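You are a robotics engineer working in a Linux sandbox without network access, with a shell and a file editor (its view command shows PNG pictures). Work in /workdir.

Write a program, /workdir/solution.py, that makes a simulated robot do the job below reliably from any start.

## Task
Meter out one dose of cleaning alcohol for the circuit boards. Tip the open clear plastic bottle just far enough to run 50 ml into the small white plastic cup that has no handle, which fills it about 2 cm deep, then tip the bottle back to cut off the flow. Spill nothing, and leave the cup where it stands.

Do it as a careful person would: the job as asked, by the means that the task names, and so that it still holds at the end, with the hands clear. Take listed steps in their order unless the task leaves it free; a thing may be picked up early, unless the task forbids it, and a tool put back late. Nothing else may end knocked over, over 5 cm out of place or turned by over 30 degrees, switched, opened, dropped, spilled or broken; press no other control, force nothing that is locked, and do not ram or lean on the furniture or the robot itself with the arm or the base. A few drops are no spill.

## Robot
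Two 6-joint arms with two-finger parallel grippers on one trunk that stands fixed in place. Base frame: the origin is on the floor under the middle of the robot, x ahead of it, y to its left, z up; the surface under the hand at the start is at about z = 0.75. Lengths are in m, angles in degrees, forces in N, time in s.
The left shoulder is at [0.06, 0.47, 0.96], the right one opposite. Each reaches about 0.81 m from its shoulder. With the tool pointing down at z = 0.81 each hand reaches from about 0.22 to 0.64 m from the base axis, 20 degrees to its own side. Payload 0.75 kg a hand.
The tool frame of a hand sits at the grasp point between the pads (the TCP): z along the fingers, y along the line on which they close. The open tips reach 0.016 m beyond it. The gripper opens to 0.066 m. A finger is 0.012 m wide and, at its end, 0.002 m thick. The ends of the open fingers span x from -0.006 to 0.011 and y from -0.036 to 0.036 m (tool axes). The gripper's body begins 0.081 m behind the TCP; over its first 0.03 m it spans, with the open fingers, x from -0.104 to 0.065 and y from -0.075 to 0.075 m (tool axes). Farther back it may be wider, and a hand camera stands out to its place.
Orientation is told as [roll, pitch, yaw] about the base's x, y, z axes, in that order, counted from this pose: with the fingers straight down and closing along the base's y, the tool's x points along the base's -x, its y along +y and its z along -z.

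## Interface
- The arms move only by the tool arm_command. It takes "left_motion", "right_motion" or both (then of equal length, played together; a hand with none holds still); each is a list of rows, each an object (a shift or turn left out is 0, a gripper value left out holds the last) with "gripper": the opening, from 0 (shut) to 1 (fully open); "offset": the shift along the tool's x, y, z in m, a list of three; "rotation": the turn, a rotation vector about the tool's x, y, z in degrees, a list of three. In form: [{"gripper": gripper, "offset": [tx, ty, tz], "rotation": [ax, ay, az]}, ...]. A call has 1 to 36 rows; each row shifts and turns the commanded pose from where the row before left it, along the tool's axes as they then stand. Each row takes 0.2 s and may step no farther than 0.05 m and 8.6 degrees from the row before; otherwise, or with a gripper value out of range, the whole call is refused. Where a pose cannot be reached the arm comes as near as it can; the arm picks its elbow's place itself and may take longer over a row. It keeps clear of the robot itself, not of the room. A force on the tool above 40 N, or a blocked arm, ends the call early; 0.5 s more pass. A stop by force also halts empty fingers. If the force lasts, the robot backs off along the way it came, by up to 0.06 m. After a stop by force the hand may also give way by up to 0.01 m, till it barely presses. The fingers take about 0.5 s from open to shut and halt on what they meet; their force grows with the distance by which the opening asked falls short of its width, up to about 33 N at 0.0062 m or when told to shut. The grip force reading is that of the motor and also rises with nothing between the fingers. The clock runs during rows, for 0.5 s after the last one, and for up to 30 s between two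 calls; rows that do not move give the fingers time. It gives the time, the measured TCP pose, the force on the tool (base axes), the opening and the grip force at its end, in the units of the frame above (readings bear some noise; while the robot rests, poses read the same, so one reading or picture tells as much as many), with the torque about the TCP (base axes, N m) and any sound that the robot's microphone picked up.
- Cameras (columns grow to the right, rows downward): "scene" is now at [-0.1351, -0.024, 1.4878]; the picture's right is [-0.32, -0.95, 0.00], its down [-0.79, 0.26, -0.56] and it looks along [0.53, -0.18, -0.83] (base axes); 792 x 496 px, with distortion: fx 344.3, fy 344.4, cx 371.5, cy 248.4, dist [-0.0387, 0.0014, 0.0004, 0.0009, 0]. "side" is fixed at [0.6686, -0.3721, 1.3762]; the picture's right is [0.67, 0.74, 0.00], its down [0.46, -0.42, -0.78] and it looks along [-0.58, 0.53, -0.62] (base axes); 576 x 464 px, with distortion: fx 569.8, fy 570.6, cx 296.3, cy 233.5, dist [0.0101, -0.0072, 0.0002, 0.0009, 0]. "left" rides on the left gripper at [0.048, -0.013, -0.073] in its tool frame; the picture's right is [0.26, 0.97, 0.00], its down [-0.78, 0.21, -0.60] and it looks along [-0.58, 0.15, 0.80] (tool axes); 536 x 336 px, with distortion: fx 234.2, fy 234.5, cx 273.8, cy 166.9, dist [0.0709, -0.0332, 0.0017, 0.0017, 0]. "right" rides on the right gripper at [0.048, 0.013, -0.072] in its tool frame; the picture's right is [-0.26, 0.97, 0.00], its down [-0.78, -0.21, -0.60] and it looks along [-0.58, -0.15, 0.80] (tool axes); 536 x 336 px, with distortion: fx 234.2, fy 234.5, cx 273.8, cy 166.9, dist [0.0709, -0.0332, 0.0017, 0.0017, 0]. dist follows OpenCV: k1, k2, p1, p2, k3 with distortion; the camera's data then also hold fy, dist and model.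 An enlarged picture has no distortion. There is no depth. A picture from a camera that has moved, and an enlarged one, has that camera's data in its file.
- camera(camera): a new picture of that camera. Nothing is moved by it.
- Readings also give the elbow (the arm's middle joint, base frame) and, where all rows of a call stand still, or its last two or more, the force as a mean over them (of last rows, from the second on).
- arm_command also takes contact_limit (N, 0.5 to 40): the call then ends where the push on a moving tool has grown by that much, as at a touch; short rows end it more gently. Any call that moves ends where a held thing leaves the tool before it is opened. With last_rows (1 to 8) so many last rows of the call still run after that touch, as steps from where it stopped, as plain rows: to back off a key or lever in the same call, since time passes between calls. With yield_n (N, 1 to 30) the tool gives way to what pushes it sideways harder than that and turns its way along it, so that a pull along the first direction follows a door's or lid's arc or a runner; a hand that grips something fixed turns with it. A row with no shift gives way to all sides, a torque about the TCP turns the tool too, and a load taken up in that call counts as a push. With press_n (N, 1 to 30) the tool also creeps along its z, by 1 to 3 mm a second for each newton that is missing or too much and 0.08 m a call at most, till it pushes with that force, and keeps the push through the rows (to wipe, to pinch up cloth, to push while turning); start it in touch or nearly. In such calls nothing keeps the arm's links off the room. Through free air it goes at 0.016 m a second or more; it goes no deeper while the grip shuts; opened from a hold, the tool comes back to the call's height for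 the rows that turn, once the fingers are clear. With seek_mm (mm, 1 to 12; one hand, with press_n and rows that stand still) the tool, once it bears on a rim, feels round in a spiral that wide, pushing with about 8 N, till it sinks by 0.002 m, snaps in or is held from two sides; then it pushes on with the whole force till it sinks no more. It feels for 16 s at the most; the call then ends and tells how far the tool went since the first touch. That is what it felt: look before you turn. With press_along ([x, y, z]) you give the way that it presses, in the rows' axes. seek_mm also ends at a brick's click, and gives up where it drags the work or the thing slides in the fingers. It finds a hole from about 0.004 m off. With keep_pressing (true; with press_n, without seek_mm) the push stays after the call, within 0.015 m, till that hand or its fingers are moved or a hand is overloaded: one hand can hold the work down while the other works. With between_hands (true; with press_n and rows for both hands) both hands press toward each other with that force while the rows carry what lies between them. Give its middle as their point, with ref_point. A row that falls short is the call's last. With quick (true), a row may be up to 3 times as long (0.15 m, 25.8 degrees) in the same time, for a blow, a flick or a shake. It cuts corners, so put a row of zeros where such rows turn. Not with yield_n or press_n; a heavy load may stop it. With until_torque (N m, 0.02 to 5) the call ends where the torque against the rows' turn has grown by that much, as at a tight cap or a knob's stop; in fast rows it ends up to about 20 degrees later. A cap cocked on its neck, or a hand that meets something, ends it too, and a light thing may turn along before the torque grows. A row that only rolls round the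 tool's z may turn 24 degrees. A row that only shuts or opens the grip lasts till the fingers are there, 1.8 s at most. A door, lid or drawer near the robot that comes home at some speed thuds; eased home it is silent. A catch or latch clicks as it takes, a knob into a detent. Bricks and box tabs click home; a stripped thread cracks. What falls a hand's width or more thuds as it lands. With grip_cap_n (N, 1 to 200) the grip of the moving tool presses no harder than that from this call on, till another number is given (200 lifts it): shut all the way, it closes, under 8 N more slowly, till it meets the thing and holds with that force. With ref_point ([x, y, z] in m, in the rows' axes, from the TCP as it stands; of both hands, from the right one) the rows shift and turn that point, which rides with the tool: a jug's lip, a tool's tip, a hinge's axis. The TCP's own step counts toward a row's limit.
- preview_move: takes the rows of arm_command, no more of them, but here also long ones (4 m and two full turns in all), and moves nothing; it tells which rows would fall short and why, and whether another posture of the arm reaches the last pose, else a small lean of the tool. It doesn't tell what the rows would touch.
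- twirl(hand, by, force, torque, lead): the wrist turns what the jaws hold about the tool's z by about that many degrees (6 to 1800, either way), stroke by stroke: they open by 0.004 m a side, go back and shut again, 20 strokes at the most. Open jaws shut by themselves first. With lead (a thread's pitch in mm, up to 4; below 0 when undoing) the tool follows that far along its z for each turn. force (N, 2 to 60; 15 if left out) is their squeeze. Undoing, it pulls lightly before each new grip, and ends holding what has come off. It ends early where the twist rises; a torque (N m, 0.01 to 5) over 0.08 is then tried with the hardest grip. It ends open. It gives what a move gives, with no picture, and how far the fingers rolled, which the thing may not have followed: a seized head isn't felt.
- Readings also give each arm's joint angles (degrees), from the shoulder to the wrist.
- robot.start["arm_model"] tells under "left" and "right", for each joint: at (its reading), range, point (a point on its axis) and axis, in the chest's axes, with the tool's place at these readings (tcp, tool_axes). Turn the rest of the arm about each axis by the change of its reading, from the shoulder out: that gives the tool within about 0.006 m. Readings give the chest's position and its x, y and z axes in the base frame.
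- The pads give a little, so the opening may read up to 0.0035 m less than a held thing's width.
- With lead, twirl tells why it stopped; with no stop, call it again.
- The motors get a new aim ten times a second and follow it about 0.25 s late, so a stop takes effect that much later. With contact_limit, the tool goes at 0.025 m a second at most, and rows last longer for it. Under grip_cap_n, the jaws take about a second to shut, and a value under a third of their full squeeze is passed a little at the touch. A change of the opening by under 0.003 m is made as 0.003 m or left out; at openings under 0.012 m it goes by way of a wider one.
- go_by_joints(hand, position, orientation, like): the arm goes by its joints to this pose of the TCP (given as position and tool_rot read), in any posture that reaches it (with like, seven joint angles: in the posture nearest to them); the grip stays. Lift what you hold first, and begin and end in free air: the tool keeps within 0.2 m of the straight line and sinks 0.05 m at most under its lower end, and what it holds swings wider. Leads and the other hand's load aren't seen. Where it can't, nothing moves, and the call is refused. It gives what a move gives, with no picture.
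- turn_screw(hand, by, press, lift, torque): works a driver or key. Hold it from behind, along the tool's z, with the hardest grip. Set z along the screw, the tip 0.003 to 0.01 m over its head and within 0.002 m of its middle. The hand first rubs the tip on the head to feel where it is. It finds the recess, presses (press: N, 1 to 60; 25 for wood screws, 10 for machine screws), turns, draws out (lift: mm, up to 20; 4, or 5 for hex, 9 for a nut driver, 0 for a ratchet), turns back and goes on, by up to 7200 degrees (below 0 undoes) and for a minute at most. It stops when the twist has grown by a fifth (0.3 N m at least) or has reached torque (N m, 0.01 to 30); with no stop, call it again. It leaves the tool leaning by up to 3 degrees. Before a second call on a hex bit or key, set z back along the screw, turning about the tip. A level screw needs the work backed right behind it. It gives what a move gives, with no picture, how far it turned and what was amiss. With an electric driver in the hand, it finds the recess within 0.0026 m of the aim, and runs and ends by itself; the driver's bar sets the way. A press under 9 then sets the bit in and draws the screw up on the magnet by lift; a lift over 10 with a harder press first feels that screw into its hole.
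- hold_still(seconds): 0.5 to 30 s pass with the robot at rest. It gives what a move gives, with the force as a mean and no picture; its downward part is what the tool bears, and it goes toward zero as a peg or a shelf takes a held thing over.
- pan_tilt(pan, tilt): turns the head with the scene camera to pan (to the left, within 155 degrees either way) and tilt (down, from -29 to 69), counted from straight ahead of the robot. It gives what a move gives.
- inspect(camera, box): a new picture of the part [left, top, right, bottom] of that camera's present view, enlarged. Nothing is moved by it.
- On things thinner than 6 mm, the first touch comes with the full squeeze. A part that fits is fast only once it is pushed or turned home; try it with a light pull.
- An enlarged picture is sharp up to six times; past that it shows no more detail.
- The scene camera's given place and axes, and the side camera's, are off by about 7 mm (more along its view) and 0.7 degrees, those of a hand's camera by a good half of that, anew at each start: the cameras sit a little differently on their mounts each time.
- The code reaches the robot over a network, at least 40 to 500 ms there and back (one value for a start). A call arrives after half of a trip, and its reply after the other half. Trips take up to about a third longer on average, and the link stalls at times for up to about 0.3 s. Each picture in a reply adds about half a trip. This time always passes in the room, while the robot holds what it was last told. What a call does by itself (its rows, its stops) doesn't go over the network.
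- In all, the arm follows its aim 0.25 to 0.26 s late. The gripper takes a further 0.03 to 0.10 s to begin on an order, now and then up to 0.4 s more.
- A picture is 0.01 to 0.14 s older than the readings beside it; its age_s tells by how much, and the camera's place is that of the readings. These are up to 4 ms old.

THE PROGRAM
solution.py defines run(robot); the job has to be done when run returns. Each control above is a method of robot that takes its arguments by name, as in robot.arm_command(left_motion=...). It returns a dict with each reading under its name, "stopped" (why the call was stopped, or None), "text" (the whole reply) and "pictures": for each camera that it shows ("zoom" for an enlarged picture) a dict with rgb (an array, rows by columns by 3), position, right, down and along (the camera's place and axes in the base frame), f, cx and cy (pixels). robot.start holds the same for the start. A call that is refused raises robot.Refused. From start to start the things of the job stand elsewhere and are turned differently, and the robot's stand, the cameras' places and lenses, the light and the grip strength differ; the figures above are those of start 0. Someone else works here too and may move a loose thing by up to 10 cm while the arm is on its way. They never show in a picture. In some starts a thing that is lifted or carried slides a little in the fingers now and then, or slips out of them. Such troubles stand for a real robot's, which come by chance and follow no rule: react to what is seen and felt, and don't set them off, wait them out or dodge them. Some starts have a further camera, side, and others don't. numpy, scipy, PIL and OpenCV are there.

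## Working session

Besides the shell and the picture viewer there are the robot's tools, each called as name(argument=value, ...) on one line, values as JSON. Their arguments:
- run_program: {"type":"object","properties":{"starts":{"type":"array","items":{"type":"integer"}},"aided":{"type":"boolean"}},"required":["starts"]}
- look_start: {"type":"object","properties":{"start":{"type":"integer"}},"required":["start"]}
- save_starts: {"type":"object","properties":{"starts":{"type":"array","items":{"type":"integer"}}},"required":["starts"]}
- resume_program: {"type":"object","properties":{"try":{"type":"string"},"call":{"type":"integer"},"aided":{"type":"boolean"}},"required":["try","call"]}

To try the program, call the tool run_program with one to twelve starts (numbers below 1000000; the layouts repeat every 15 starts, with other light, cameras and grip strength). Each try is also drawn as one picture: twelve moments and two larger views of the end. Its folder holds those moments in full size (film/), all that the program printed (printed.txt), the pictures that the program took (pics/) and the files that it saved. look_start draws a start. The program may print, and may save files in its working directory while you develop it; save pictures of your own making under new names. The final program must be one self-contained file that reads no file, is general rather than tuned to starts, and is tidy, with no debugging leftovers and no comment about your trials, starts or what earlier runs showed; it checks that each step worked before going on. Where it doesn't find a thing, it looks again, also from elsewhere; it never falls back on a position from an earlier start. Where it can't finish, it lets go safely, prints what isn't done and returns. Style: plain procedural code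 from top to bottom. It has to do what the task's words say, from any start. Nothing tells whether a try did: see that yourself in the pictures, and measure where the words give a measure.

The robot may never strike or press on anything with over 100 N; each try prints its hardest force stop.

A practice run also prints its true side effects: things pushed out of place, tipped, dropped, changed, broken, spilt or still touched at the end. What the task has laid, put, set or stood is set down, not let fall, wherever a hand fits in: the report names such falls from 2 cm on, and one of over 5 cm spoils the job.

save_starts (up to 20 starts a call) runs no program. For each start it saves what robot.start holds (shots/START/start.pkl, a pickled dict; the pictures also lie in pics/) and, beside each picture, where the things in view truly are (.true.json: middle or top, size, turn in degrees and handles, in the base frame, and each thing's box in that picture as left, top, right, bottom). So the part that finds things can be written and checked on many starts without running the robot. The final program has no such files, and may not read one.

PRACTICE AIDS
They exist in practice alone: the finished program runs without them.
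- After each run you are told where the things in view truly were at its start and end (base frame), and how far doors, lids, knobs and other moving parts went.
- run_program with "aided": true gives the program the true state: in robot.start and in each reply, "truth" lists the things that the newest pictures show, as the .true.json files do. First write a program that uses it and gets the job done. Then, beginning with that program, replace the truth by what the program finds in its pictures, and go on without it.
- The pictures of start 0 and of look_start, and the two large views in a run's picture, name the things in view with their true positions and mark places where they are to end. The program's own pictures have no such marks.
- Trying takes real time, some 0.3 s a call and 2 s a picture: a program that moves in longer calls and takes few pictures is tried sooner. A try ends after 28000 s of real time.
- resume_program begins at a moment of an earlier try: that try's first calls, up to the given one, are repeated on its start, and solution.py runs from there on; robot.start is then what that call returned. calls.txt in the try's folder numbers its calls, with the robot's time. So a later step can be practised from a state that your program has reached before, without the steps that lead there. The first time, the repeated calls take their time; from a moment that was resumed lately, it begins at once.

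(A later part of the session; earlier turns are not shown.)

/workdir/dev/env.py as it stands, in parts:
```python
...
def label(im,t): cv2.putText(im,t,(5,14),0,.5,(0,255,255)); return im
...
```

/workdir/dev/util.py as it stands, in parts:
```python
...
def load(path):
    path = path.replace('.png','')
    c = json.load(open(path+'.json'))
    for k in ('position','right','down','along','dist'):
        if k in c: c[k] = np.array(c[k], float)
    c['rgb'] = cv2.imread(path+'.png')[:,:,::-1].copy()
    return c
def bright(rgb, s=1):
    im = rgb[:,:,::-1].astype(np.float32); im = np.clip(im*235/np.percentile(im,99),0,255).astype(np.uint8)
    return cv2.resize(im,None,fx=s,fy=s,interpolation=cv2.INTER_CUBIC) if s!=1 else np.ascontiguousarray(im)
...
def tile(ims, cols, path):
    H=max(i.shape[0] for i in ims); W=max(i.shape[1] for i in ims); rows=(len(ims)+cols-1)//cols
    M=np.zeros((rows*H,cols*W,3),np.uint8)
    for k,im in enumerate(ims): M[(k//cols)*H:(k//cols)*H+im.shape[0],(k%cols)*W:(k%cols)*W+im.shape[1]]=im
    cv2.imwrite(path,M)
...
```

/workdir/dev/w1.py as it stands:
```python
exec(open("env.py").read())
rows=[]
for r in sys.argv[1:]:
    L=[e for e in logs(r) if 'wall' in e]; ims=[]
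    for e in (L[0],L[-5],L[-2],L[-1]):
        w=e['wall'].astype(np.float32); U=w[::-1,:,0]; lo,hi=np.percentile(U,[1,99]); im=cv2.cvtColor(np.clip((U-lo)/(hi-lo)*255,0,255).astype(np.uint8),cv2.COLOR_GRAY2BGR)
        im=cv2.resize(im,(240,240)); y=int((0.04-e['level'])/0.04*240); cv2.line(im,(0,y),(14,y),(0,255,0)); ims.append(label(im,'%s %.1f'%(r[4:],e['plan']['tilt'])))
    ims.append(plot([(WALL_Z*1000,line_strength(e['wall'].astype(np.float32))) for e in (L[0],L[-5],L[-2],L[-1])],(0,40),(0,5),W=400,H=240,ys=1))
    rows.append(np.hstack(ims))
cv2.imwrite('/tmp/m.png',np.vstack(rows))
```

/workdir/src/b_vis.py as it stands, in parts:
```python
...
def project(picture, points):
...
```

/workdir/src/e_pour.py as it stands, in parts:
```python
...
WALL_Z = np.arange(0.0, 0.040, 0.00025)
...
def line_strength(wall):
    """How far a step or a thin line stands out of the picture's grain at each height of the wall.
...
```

```bash
cd /workdir/dev; ls ../runs/017_start33/pics | grep png | tr '\n' ' ' | cut -c1-2400; grep -h "grip z" ../runs/015_start1/log.txt ../runs/015_start5/log.txt ../runs/017_start32/log.txt ../runs/015_start2/log.txt| cut -c1-120
```

```text
000_left.png 000_right.png 000_scene.png 000_side.png 002_left.png 005_right.png 007_scene.png 008_zoom.png 009_zoom.png 012_scene.png 013_zoom.png 014_zoom.png 015_left.png 018_left.png 020_left.png 023_left.png 025_left.png 027_left.png 030_left.png 032_left.png 035_left.png 040_right.png 041_zoom.png 042_left.png 045_zoom.png 047_zoom.png 050_left.png 052_zoom.png 053_zoom.png 054_zoom.png 056_zoom.png 057_zoom.png 058_zoom.png 064_left.png 076_scene.png 077_zoom.png 078_zoom.png 081_scene.png 082_zoom.png 083_zoom.png 084_left.png 086_left.png 089_left.png 091_left.png 093_left.png 096_left.png 098_left.png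 100_left.png 109_scene.png 110_zoom.png 111_zoom.png 113_scene.png 114_zoom.png 115_zoom.png 116_left.png 118_left.png 120_left.png 123_left.png 125_left.png 127_left.png 129_left.png 131_left.png 134_left.png 136_left.png 138_left.png 139_left.png 151_scene.png 152_zoom.png 153_zoom.png 155_scene.png 156_zoom.png 157_zoom.png 158_left.png 160_left.png 162_left.png 164_left.png 167_left.png 169_left.png 171_left.png 173_left.png 175_left.png 179_left.png 188_scene.png 189_zoom.png 190_zoom.png 192_scene.png 193_zoom.png 194_zoom.png 195_left.png 197_left.png 199_left.png 201_left.png 203_left.png 206_left.png 208_left.png 210_left.png 212_left.png 220_scene.png 221_zoom.png 222_zoom.png 223_zoom.png 224_zoom.png 225_zoom.png 227_scene.png 228_zoom.png 229_zoom.png 230_zoom.png 231_zoom.png 233_right.png 234_zoom.png 235_zoom.png 236_zoom.png 237_zoom.png 241_left.png 242_zoom.png 243_zoom.png 244_zoom.png 245_zoom.png 248_scene.png 249_zoom.png 250_zoom.png 251_zoom.png 252_zoom.png 
 37.6 grip z 58.2 [-0.7  1.6  1.4] [ 0.1 -0.3 -0.3] 0.76 gap 0.0538 27.8 ([0.3, -0.097, 0.819], 0)
 40.9 grip z 58.2 [-0.7  1.6  1.4] [ 0.2 -0.3 -0.4] 0.79 gap 0.0538 27.3 ([0.298, -0.094, 0.904], 2)
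 49.9 grip z 58.2 [-0.7  1.6  1.4] [ 0.2 -0.6 -0.4] 0.77 gap 0.0538 28.3 ([0.297, 0.137, 0.914], 2)
 57.5 grip z 58.3 [-0.6  1.6  1.4] [ 0.2 -0.5 -0.5] 0.75 gap 0.0538 28.0 ([0.306, 0.13, 0.877], 40)
 61.9 grip z 58.3 [-0.7  1.5  1.4] [ 0.2 -0.4 -0.5] 0.75 gap 0.0538 28.1 ([0.317, 0.122, 0.852], 58)
128.9 grip z 59.9 [ 0.5  1.4 -0.8] [-0.1 -3.4  0.2] 0.83 gap 0.053 25.9 ([0.303, -0.089, 0.918], 3)
 37.7 grip z 58.1 [-0.6 -0.8  1.4] [ 0.  -0.4 -0. ] 0.81 gap 0.0533 31.2 ([0.474, -0.258, 0.819], 0)
 40.8 grip z 88.5 [-2.9 -0.8  5.9] [-0.2 -1.1  0.4] 0.34 gap 0.0533 31.3 ([0.476, -0.256, 0.881], 1)
 43.8 grip z 88.4 [-2.8 -0.8  5.7] [-0.2 -1.4  0.3] 0.80 gap 0.0533 30.7 ([0.475, -0.261, 0.903], 1)
 84.6 grip z 57.1 [-1.3 -0.7  2.8] [-0.1 -0.3  0.3] 0.76 gap 0.0533 31.3 ([0.479, -0.261, 0.819], 0)
 87.7 grip z 57.1 [-1.3 -0.8  2.7] [-0.1 -0.3  0.2] 0.77 gap 0.0533 30.7 ([0.477, -0.264, 0.91], 2)
 97.3 grip z 57.0 [-1.3 -0.8  2.8] [-0.  -0.4  0. ] 0.68 gap 0.0533 30.9 ([0.243, -0.13, 0.901], 4)
104.2 grip z 57.1 [-1.3 -0.6  2.8] [-0.1 -0.1  0.3] 0.73 gap 0.0533 31.1 ([0.261, -0.125, 0.873], 41)
108.1 grip z 57.1 [-1.4 -0.7  2.9] [-0.1 -0.5  0.3] 0.71 gap 0.0533 31.2 ([0.269, -0.116, 0.85], 58)
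173.4 grip z 61.7 [-3.9 -0.7  7.7] [ 0.1 -1.6 -0.2] 0.24 gap 0.0531 29.8 ([0.483, -0.257, 0.917], 1)
217.3 grip z 58.7 [-0.1 -0.8  0.3] [-0.1 -0.1  0.2] 0.78 gap 0.0531 31.0 ([0.485, -0.262, 0.819], 0)
220.4 grip z 81.8 [ 5.4 -0.9 -6.7] [  0.  -13.7  -0.1] 0.30 gap 0.0522 31.1 ([0.485, -0.271, 0.888], 12)
231.3 grip z 81.7 [ 5.5 -0.9 -6.8] [  0. -14.  -0.] 0.75 gap 0.0522 31.2 ([0.251, -0.132, 0.899], 5)
241.1 grip z 81.9 [ 6.6 -0.8 -8.2] [  0.1 -14.   -0.2] 0.82 gap 0.051 27.5 ([0.49, -0.274, 0.921], 3)
282.1 grip z 57.5 [-0.5 -0.8  1.1] [ 0.2 -0.4 -0.5] 0.76 gap 0.0531 30.9 ([0.496, -0.27, 0.819], 0)
285.2 grip z 57.4 [-0.6 -0.8  1.1] [ 0.3 -0.4 -0.6] 0.73 gap 0.0531 31.2 ([0.497, -0.273, 0.91], 2)
295.6 grip z 57.3 [-0.6 -0.8  1.2] [ 0.2 -0.8 -0.3] 0.74 gap 0.0531 30.8 ([0.38, -0.098, 0.9], 6)
305.1 grip z 57.5 [-0.5 -0.8  1.1] [ 0.2 -0.7 -0.4] 0.72 gap 0.0531 30.9 ([0.388, -0.1, 0.874], 40)
310.5 grip z 57.5 [-0.5 -0.8  1.1] [ 0.2 -0.5 -0.5] 0.76 gap 0.0531 30.7 ([0.379, -0.094, 0.852], 58)
320.1 grip z 57.5 [-0.5 -0.8  1.1] [ 0.2 -0.5 -0.5] 0.74 gap 0.0531 31.3 ([0.384, -0.088, 0.847], 68)
322.2 grip z 57.5 [-0.5 -0.8  1.1] [ 0.2 -0.5 -0.5] 0.75 gap 0.0531 31.0 ([0.384, -0.089, 0.842], 70)
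345.4 grip z 57.5 [-0.5 -0.8  1.1] [ 0.2 -0.4 -0.5] 0.79 gap 0.0531 31.1 ([0.382, -0.089, 0.834], 88)
347.2 grip z 57.5 [-0.6 -0.8  1.1] [ 0.3 -0.4 -0.5] 0.81 gap 0.0531 31.1 ([0.382, -0.089, 0.835], 89)
377.5 grip z 63.3 [-1.6 -0.9  2.9] [ 0.  -3.9 -0.1] 0.26 gap 0.0531 30.8 ([0.498, -0.271, 0.903], 2)
 34.8 grip z 59.1 [-0.9  1.   1.9] [-0.  -0.2  0. ] 0.77 gap 0.0533 33.0 ([0.447, -0.117, 0.819], 0)
 75.5 grip z 58.8 [-0.6  0.7  1.3] [-0.1 -0.1  0.2] 0.75 gap 0.0533 33.1 ([0.447, -0.123, 0.819], 0)
 78.8 grip z 62.1 [-0.5  0.6  1. ] [-0.3 -1.4  0.6] 0.81 gap 0.0533 32.9 ([0.445, -0.12, 0.892], 1)
 92.0 grip z 62.2 [-0.5  0.7  0.9] [-0.1 -1.7  0.1] 0.75 gap 0.0533 32.9 ([0.262, 0.211, 0.917], 1)
101.5 grip z 62.2 [-0.4  0.6  0.8] [-0.1 -1.6  0.2] 0.78 gap 0.0533 33.0 ([0.285, 0.209, 0.878], 40)
105.5 grip z 62.2 [-0.4  0.6  0.9] [-0.1 -1.6  0.3] 0.80 gap 0.0533 33.0 ([0.287, 0.198, 0.851], 58)
190.5 grip z 62.3 [-0.5  0.7  1. ] [-0.2 -1.6  0.4] 0.78 gap 0.0533 32.3 ([0.446, -0.12, 0.923], 0)
 41.8 grip z 59.9 [-0.7  0.5  1.6] [-0.1 -0.1  0.3] 0.74 gap 0.0544 20.0 ([0.446, -0.117, 0.819], 0)
 45.6 grip z 59.9 [-0.7  0.6  1.3] [-0.1 -0.9  0.3] 0.73 gap 0.0544 20.0 ([0.443, -0.114, 0.894], 2)
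 58.1 grip z 60.3 [ 0.   0.1 -0. ] [-0.  -1.1  0.1] 0.68 gap 0.0536 18.4 ([0.279, 0.199, 0.915], 1)
 69.0 grip z 60.2 [ 0.1  0.2 -0.2] [-0.2 -1.4  0.4] 0.69 gap 0.0536 18.7 ([0.263, 0.203, 0.877], 40)
 75.9 grip z 60.3 [ 0.1  0.1 -0.2] [-0.2 -0.9  0.4] 0.71 gap 0.0536 18.6 ([0.266, 0.194, 0.852], 57)
155.0 grip z 60.6 [ 1.6  0.2 -3.2] [-0.1 -2.1  0.2] 0.77 gap 0.0523 19.8 ([0.448, -0.11, 0.919], 1)
```

```bash
cd /workdir/dev; cat > v1.py <<'E'
exec(open("env.py").read())
d=sys.argv[1]; ims=[]
for n in sys.argv[2].split(','):
    f=glob.glob(f'/workdir/runs/{d}/pics/{int(n):03d}_*.png')[0]; im=bright(cv2.imread(f)[...,::-1].copy()); im=cv2.resize(im,(429,269)); ims.append(label(im,f.split('/')[-1]))
tile(ims,3,'/tmp/m.png')
E
python v1.py 017_start33 134,138,139,050,052,224,240,245,252 2>&1 | tail -1; python v1.py 017_start33 134,136,138,139,050,052,224,245,252
```

```text
IndexError: list index out of range
```

View /tmp/m.png

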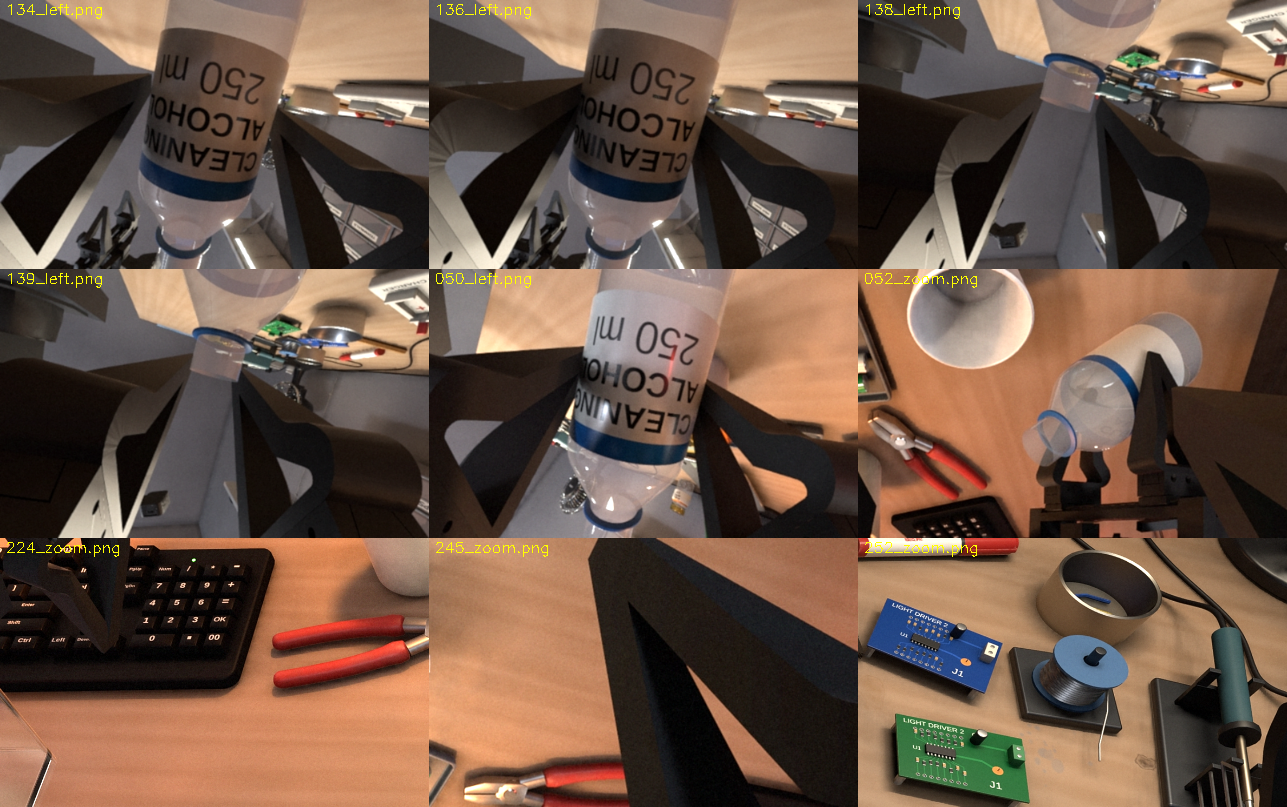

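```bash
cd /workdir/dev; cat > v2.py <<'E'
exec(open("env.py").read())
import json
ims=[]
for n in ('188_scene','220_scene','227_scene','233_right','241_left','248_scene'):
    f=f'/workdir/runs/017_start33/pics/{n}'; J=json.load(open(f+'.json')); c={k:np.array(v) if isinstance(v,list) else v for k,v in J.items()}; c['rgb']=cv2.imread(f+'.png')[...,::-1].copy()
    if n=='188_scene': print(J.keys())
    u,v=project(c,np.array([0.375,0.0,0.82])).astype(int); im=bright(c['rgb']); im=cv2.copyMakeBorder(im,200,200,200,200,0)[v+140:v+260,u+140:u+260]; ims.append(label(cv2.resize(im,(300,300),interpolation=cv2.INTER_CUBIC),n))
tile(ims,3,'/tmp/m.png')
E
python v2.py; ls ../runs/017_start33 ../runs/017_start33/pics/*true* 2>/dev/null | head -20
```

```text
dict_keys(['position', 'right', 'down', 'along', 'f', 'cx', 'cy', 'fy', 'dist', 'model', 'age_s'])
../runs/017_start33:
calls.txt
film
film.png
log.pkl
log.txt
pics
printed.txt
solution.py
```

View /tmp/m.png

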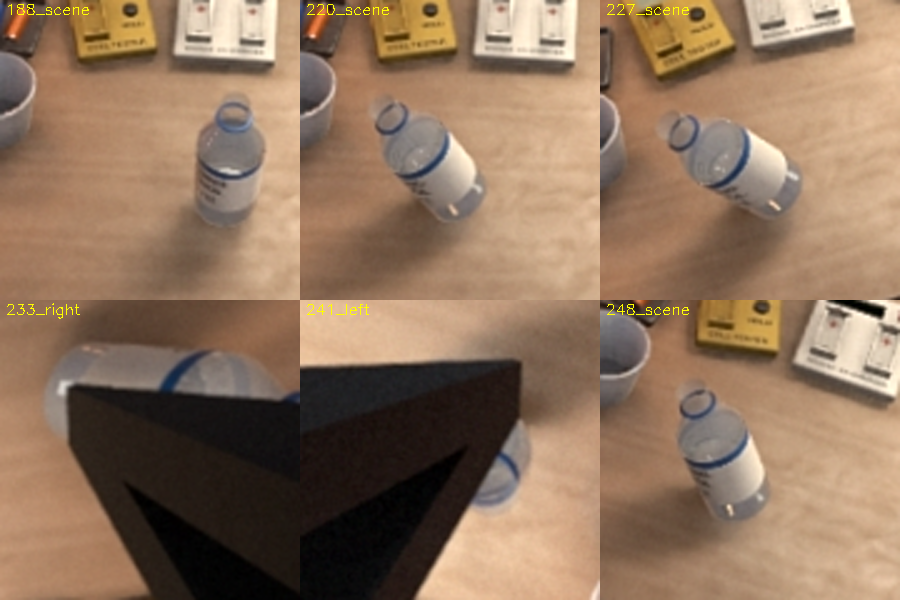

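```bash
cd /workdir; for r in 30 32 34 36 38 39 41; do echo -n "$r "; grep -h "plan" runs/017_start$r/log.txt | cut -c12-80 | tail -1; awk '/LEVEL/{ if ($7+0>0 || $5+0>91) printf "%s/%s ", $5,$7}' runs/017_start$r/log.txt; echo; done; grep "lip" runs/017_start30/log.txt | tail -9 | sed 's/array//g' | cut -c1-170
```

```text
30 {'hand': 'right', 'azimuth': -30, 'toward': 105, 'twist': 60, 'spare'
89.00/7.00(1.7) 90.00/8.25(1.4) 91.00/10.75(1.9) 92.00/12.50(2.2) 92.85/16.50(2.5) 93.25/16.25(3.2) 93.61/17.75(3.2) 93.87/18.00(2.0) 94.12/19.25(2.8) 94.37/19.50(2.4) 94.62/21.50(2.5) 79.62/23.00(6.6) 
32 {'hand': 'left', 'azimuth': -80, 'toward': -90, 'twist': 30, 'spare':
90.00/5.25(1.4) 91.00/8.50(1.4) 92.00/11.25(1.5) 92.98/13.00(1.8) 93.77/15.25(1.7) 94.32/17.50(2.4) 94.61/19.50(2.2) 94.86/20.00(2.3) 79.86/21.75(6.4) 
34 {'hand': 'left', 'azimuth': -70, 'toward': -30, 'twist': 30, 'spare':
91.00/6.25(2.0) 92.00/8.25(2.3) 93.00/12.25(3.6) 93.87/14.75(3.2) 94.47/16.00(3.7) 94.93/17.50(2.8) 95.22/18.00(3.8) 95.47/18.50(3.8) 95.72/18.75(3.5) 95.97/19.75(2.6) 80.97/21.25(8.1) 
36 {'hand': 'left', 'azimuth': -110, 'toward': -75, 'twist': 45, 'spare'
91.00/7.00(1.7) 92.00/10.75(1.8) 93.00/11.00(1.9) 93.92/15.50(1.5) 94.44/16.00(2.3) 94.89/19.00(1.9) 95.14/19.75(1.7) 80.14/21.25(5.6) 
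38 {'hand': 'left', 'azimuth': -90, 'toward': -75, 'twist': 30, 'spare':
90.00/6.25(1.7) 91.00/9.25(1.4) 92.00/11.75(1.9) 92.93/14.25(1.8) 93.58/17.00(2.1) 93.93/17.50(1.3) 94.22/20.00(2.2) 79.22/21.75(6.3) 
39 {'hand': 'right', 'azimuth': 70, 'toward': 135, 'twist': 30, 'spare':
58.00/10.00(0.9) 60.88/10.50(0.9) 64.43/10.75(0.9) 65.70/12.00(0.9) 65.95/11.25(0.9) 66.20/11.25(0.9) 52.45/10.75(0.9) 64.45/10.50(0.9) 83.45/11.00(0.9) 84.45/10.50(1.0) 88.45/8.25(3.7) 89.45/10.50(4.0) 90.45/14.00(3.7) 91.14/15.50(2.8) 91.65/18.00(2.7) 91.90/19.00(4.2) 92.15/18.50(3.9) 92.40/19.75(3.6) 77.40/21.75(3.4) 
41 {'hand': 'right', 'azimuth': 60, 'toward': 120, 'twist': 30, 'spare':
86.00/7.25(3.6) 87.00/7.75(4.2) 88.00/12.00(1.3) 88.90/15.50(3.1) 89.42/16.00(6.2) 89.87/18.25(5.3) 90.12/19.00(4.4) 90.37/19.00(5.4) 90.62/19.50(5.5) 90.87/20.00(3.8) 75.87/22.25(3.3) 
113.9 lip 51 tilt 90.0 (([1.9, 2.2, 1.2]), ([ 0. , -0.7, -1.6])) 0.68 fix [ 26.1 -13.5   1.8] [-0.7  1.  -2.7] 91 ('ERR', ([-0.7,  0.8, -1.6]), '90.7')
115.8 lip 53 tilt 91.0 (([2.3, 2.2, 0.8]), ([-0. , -0.3, -1.5])) 0.69 fix [ 26.1 -13.5   1.8] [-0.7  1.  -2.7] 91 ('ERR', ([ 0. ,  0.7, -1.4]), '91.3')
117.7 lip 55 tilt 92.0 (([2.1, 2.6, 0.7]), ([-0.1, -0.8, -1.6])) 0.64 fix [ 26.1 -13.5   1.8] [-0.7  1.  -2.7] 93 ('ERR', ([-0.3,  0.5, -1.5]), '92.8')
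119.7 lip 57 tilt 92.8 (([2.1, 2.4, 1.1]), ([-0.1, -1.1, -1.2])) 0.64 fix [ 26.1 -13.5   1.8] [-0.7  1.  -2.7] 94 ('ERR', ([-0. ,  1.2, -1.6]), '93.9')
121.7 lip 59 tilt 93.2 (([2.4, 2.4, 1.8]), ([-0.1, -1.2, -1.3])) 0.65 fix [ 26.1 -13.5   1.8] [-0.7  1.  -2.7] 94 ('ERR', ([-0.2,  1. , -0.7]), '94.5')
123.6 lip 61 tilt 93.6 (([1.4, 2. , 1.4]), ([-0.1, -1.1, -1.3])) 0.64 fix [ 26.1 -13.5   1.8] [-0.7  1.  -2.7] 94 ('ERR', ([-0.3,  0.7, -1.1]), '94.7')
125.5 lip 63 tilt 93.9 (([1.1, 2.5, 0.8]), ([-0.1, -0.9, -1.3])) 0.66 fix [ 26.1 -13.5   1.8] [-0.7  1.  -2.7] 94 ('ERR', ([-0.9,  0.4, -1.2]), '94.8')
127.4 lip 65 tilt 94.1 (([2.6, 1.6, 1.9]), ([-0.1, -1.7, -1.4])) 0.63 fix [ 26.1 -13.5   1.8] [-0.7  1.  -2.7] 95 ('ERR', ([-0.2,  0.7, -1.2]), '95.8')
129.4 lip 67 tilt 94.4 (([2.1, 1.4, 1.8]), ([-0.1, -1.4, -1.5])) 0.64 fix [ 26.1 -13.5   1.8] [-0.7  1.  -2.7] 95 ('ERR', ([-0.7,  1. , -1.1]), '95.8')
```

```bash
cd /workdir/dev; cat > w2.py <<'E'
exec(open("env.py").read())
for d in sorted(glob.glob('/workdir/runs/01[6-9]_*')+glob.glob('/workdir/runs/02*')):
    r=d.split('/')[-1]
    if not glob.glob(d+'/log.pkl'): continue
    L=[e for e in pickle.load(open(d+'/log.pkl','rb')) if 'wall' in e]
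    if not L: continue
    top=np.argmax([e['plan']['tilt'] for e in L]); m=(WALL_Z>.0055)&(WALL_Z<.038)
    dry=[line_strength(e['wall'].astype(np.float32))[m].max() for e in L[:top] if e['plan']['tilt']<L[top]['plan']['tilt']-9]
    wet=[line_strength(e['wall'].astype(np.float32))[m].max() for e in L[:top+1] if e['plan']['tilt']>L[top]['plan']['tilt']-3.5]
    print(r,'dry max %.2f  wet min %.2f  rest %.2f'%(max(dry,default=0),min(wet),line_strength(L[-1]['wall'].astype(np.float32))[m].max()))
E
python w2.py; python w1.py 017_start39 017_start38
```

```text
016_start0 dry max 0.56  wet min 2.51  rest 5.28
016_start13 dry max 0.61  wet min 2.38  rest 2.45
016_start5 dry max 0.54  wet min 2.11  rest 1.36
017_start30 dry max 0.63  wet min 2.05  rest 6.56
017_start32 dry max 0.52  wet min 1.52  rest 6.38
017_start34 dry max 0.53  wet min 2.63  rest 8.04
017_start36 dry max 0.51  wet min 1.47  rest 5.60
017_start38 dry max 0.50  wet min 1.34  rest 6.33
017_start39 dry max 0.94  wet min 2.68  rest 3.43
017_start41 dry max 0.65  wet min 1.35  rest 3.33
```

View /tmp/m.png

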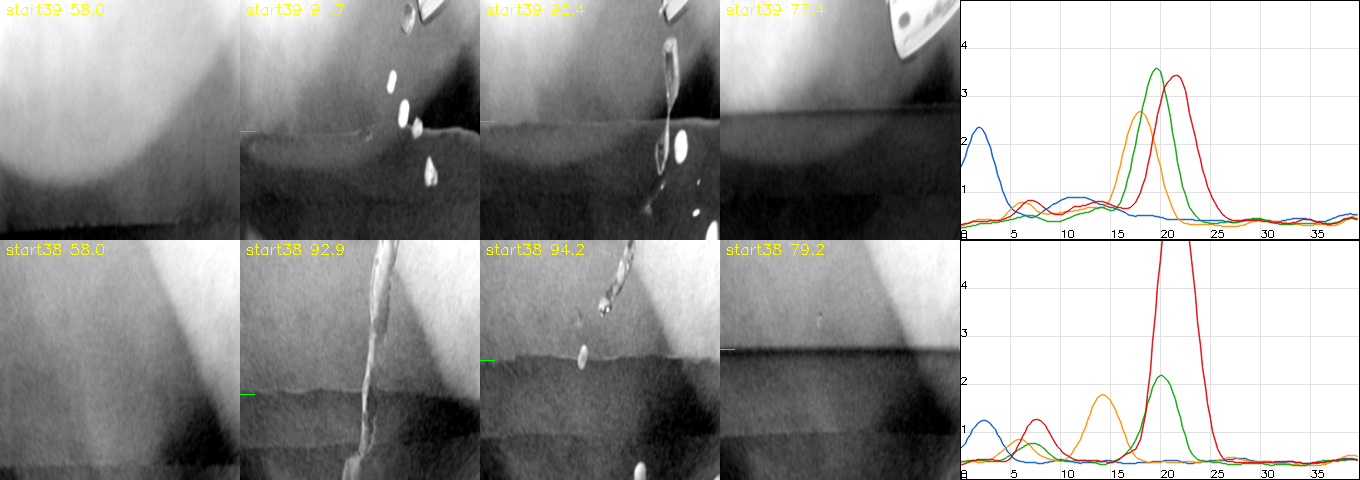

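```bash
cd /workdir/dev; cat > w3.py <<'E'
exec(open("env.py").read())
import itertools
D=[]
for d in sorted(glob.glob('/workdir/runs/01[6-9]_*')+glob.glob('/workdir/runs/02*')):
    if not glob.glob(d+'/log.pkl'): continue
    L=[e for e in pickle.load(open(d+'/log.pkl','rb')) if 'wall' in e]
    if not L: continue
    top=np.argmax([e['plan']['tilt'] for e in L]); W=lambda e:e['wall'].astype(np.float32)
    D.append((d[-7:],[W(e) for e in L[:top] if e['plan']['tilt']<L[top]['plan']['tilt']-9][::2],[W(e) for e in L[:top+1] if e['plan']['tilt']>L[top]['plan']['tilt']-3.5],W(L[-1])))
def ls(wall,s,c,nb,keep,mx,odd):
    f=lambda w,o:w**o*gaussian_filter1d(wall,w,axis=0,order=o,mode='nearest')
    marks=np.dstack([odd*(4.2*f(s,1)-1.68*f(2.5*s,1)),3.0*f(1.2*s,2)]).reshape(len(WALL_Z),nb,-1,4)
    g=np.linalg.norm(np.median(np.abs(marks[:,:,4:]-marks[:,:,:-4]),2),axis=2); g=np.hypot(gaussian_filter(g,(8,0.07*nb),mode='nearest'),c)
    return gaussian_filter1d(np.sort(maximum_filter1d(np.linalg.norm(np.median(marks,2),axis=2)/g,mx,axis=0),1)[:,:int(keep*nb)].mean(1),2)
m=(WALL_Z>.0055)&(WALL_Z<.038)
if __name__=='__main__':
  for p in itertools.product((1.2,1.7,2.4),(0.02,0.04),(10,20),(0.7,),(5,),(1,0.4)):
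    r=np.array([[max(ls(w,*p)[m].max() for w in a),min(ls(w,*p)[m].max() for w in b),ls(c,*p)[m].max()] for n,a,b,c in D])
    print(p,'dry %.2f wet %.2f rest %.2f ratio %.2f %.2f'%(r[:,0].max(),r[:,1].min(),r[:,2].min(),r[:,1].min()/r[:,0].max(),r[:,2].min()/r[:,0].max()),'med',np.median(r,0))
E
python w3.py
```

```text
(1.2, 0.02, 10, 0.7, 5, 1) dry 0.56 wet 0.93 rest 1.56 ratio 1.66 2.79 med [0.441 1.227 3.014]
(1.2, 0.02, 10, 0.7, 5, 0.4) dry 0.59 wet 0.94 rest 1.71 ratio 1.60 2.90 med [0.459 1.264 3.197]
(1.2, 0.02, 20, 0.7, 5, 1) dry 0.69 wet 0.80 rest 1.41 ratio 1.16 2.04 med [0.523 1.301 2.828]
(1.2, 0.02, 20, 0.7, 5, 0.4) dry 0.73 wet 0.85 rest 1.54 ratio 1.17 2.11 med [0.546 1.359 3.056]
(1.2, 0.04, 10, 0.7, 5, 1) dry 0.46 wet 0.81 rest 1.34 ratio 1.78 2.94 med [0.37  1.115 2.18 ]
(1.2, 0.04, 10, 0.7, 5, 0.4) dry 0.46 wet 0.77 rest 1.35 ratio 1.68 2.95 med [0.354 1.083 2.211]
(1.2, 0.04, 20, 0.7, 5, 1) dry 0.57 wet 0.73 rest 1.24 ratio 1.27 2.17 med [0.452 1.204 2.085]
(1.2, 0.04, 20, 0.7, 5, 0.4) dry 0.56 wet 0.73 rest 1.25 ratio 1.30 2.25 med [0.441 1.193 2.158]
(1.7, 0.02, 10, 0.7, 5, 1) dry 0.67 wet 1.14 rest 1.59 ratio 1.70 2.37 med [0.503 1.625 4.108]
(1.7, 0.02, 10, 0.7, 5, 0.4) dry 0.73 wet 1.20 rest 1.68 ratio 1.65 2.32 med [0.52  1.691 4.459]
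(1.7, 0.02, 20, 0.7, 5, 1) dry 0.80 wet 0.95 rest 1.43 ratio 1.20 1.80 med [0.563 1.586 3.774]
(1.7, 0.02, 20, 0.7, 5, 0.4) dry 0.86 wet 1.03 rest 1.54 ratio 1.21 1.80 med [0.602 1.665 4.159]
(1.7, 0.04, 10, 0.7, 5, 1) dry 0.56 wet 1.02 rest 1.37 ratio 1.83 2.47 med [0.421 1.49  3.158]
(1.7, 0.04, 10, 0.7, 5, 0.4) dry 0.56 wet 0.98 rest 1.34 ratio 1.76 2.39 med [0.407 1.466 3.104]
(1.7, 0.04, 20, 0.7, 5, 1) dry 0.67 wet 0.88 rest 1.27 ratio 1.30 1.89 med [0.496 1.479 2.988]
(1.7, 0.04, 20, 0.7, 5, 0.4) dry 0.66 wet 0.90 rest 1.27 ratio 1.36 1.92 med [0.486 1.48  2.993]
(2.4, 0.02, 10, 0.7, 5, 1) dry 0.93 wet 1.34 rest 1.36 ratio 1.45 1.47 med [0.549 2.076 5.437]
(2.4, 0.02, 10, 0.7, 5, 0.4) dry 0.96 wet 1.44 rest 1.39 ratio 1.50 1.45 med [0.567 2.185 5.897]
(2.4, 0.02, 20, 0.7, 5, 1) dry 1.01 wet 1.13 rest 1.28 ratio 1.12 1.27 med [0.646 1.852 4.968]
(2.4, 0.02, 20, 0.7, 5, 0.4) dry 1.07 wet 1.21 rest 1.29 ratio 1.14 1.20 med [0.669 1.992 5.53 ]
(2.4, 0.04, 10, 0.7, 5, 1) dry 0.77 wet 1.20 rest 1.16 ratio 1.56 1.51 med [0.481 1.906 4.126]
(2.4, 0.04, 10, 0.7, 5, 0.4) dry 0.74 wet 1.22 rest 1.09 ratio 1.64 1.47 med [0.452 1.861 4.074]
(2.4, 0.04, 20, 0.7, 5, 1) dry 0.84 wet 1.05 rest 1.13 ratio 1.25 1.34 med [0.555 1.727 3.906]
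(2.4, 0.04, 20, 0.7, 5, 0.4) dry 0.82 wet 1.07 rest 1.05 ratio 1.31 1.29 med [0.53  1.771 3.936]
```

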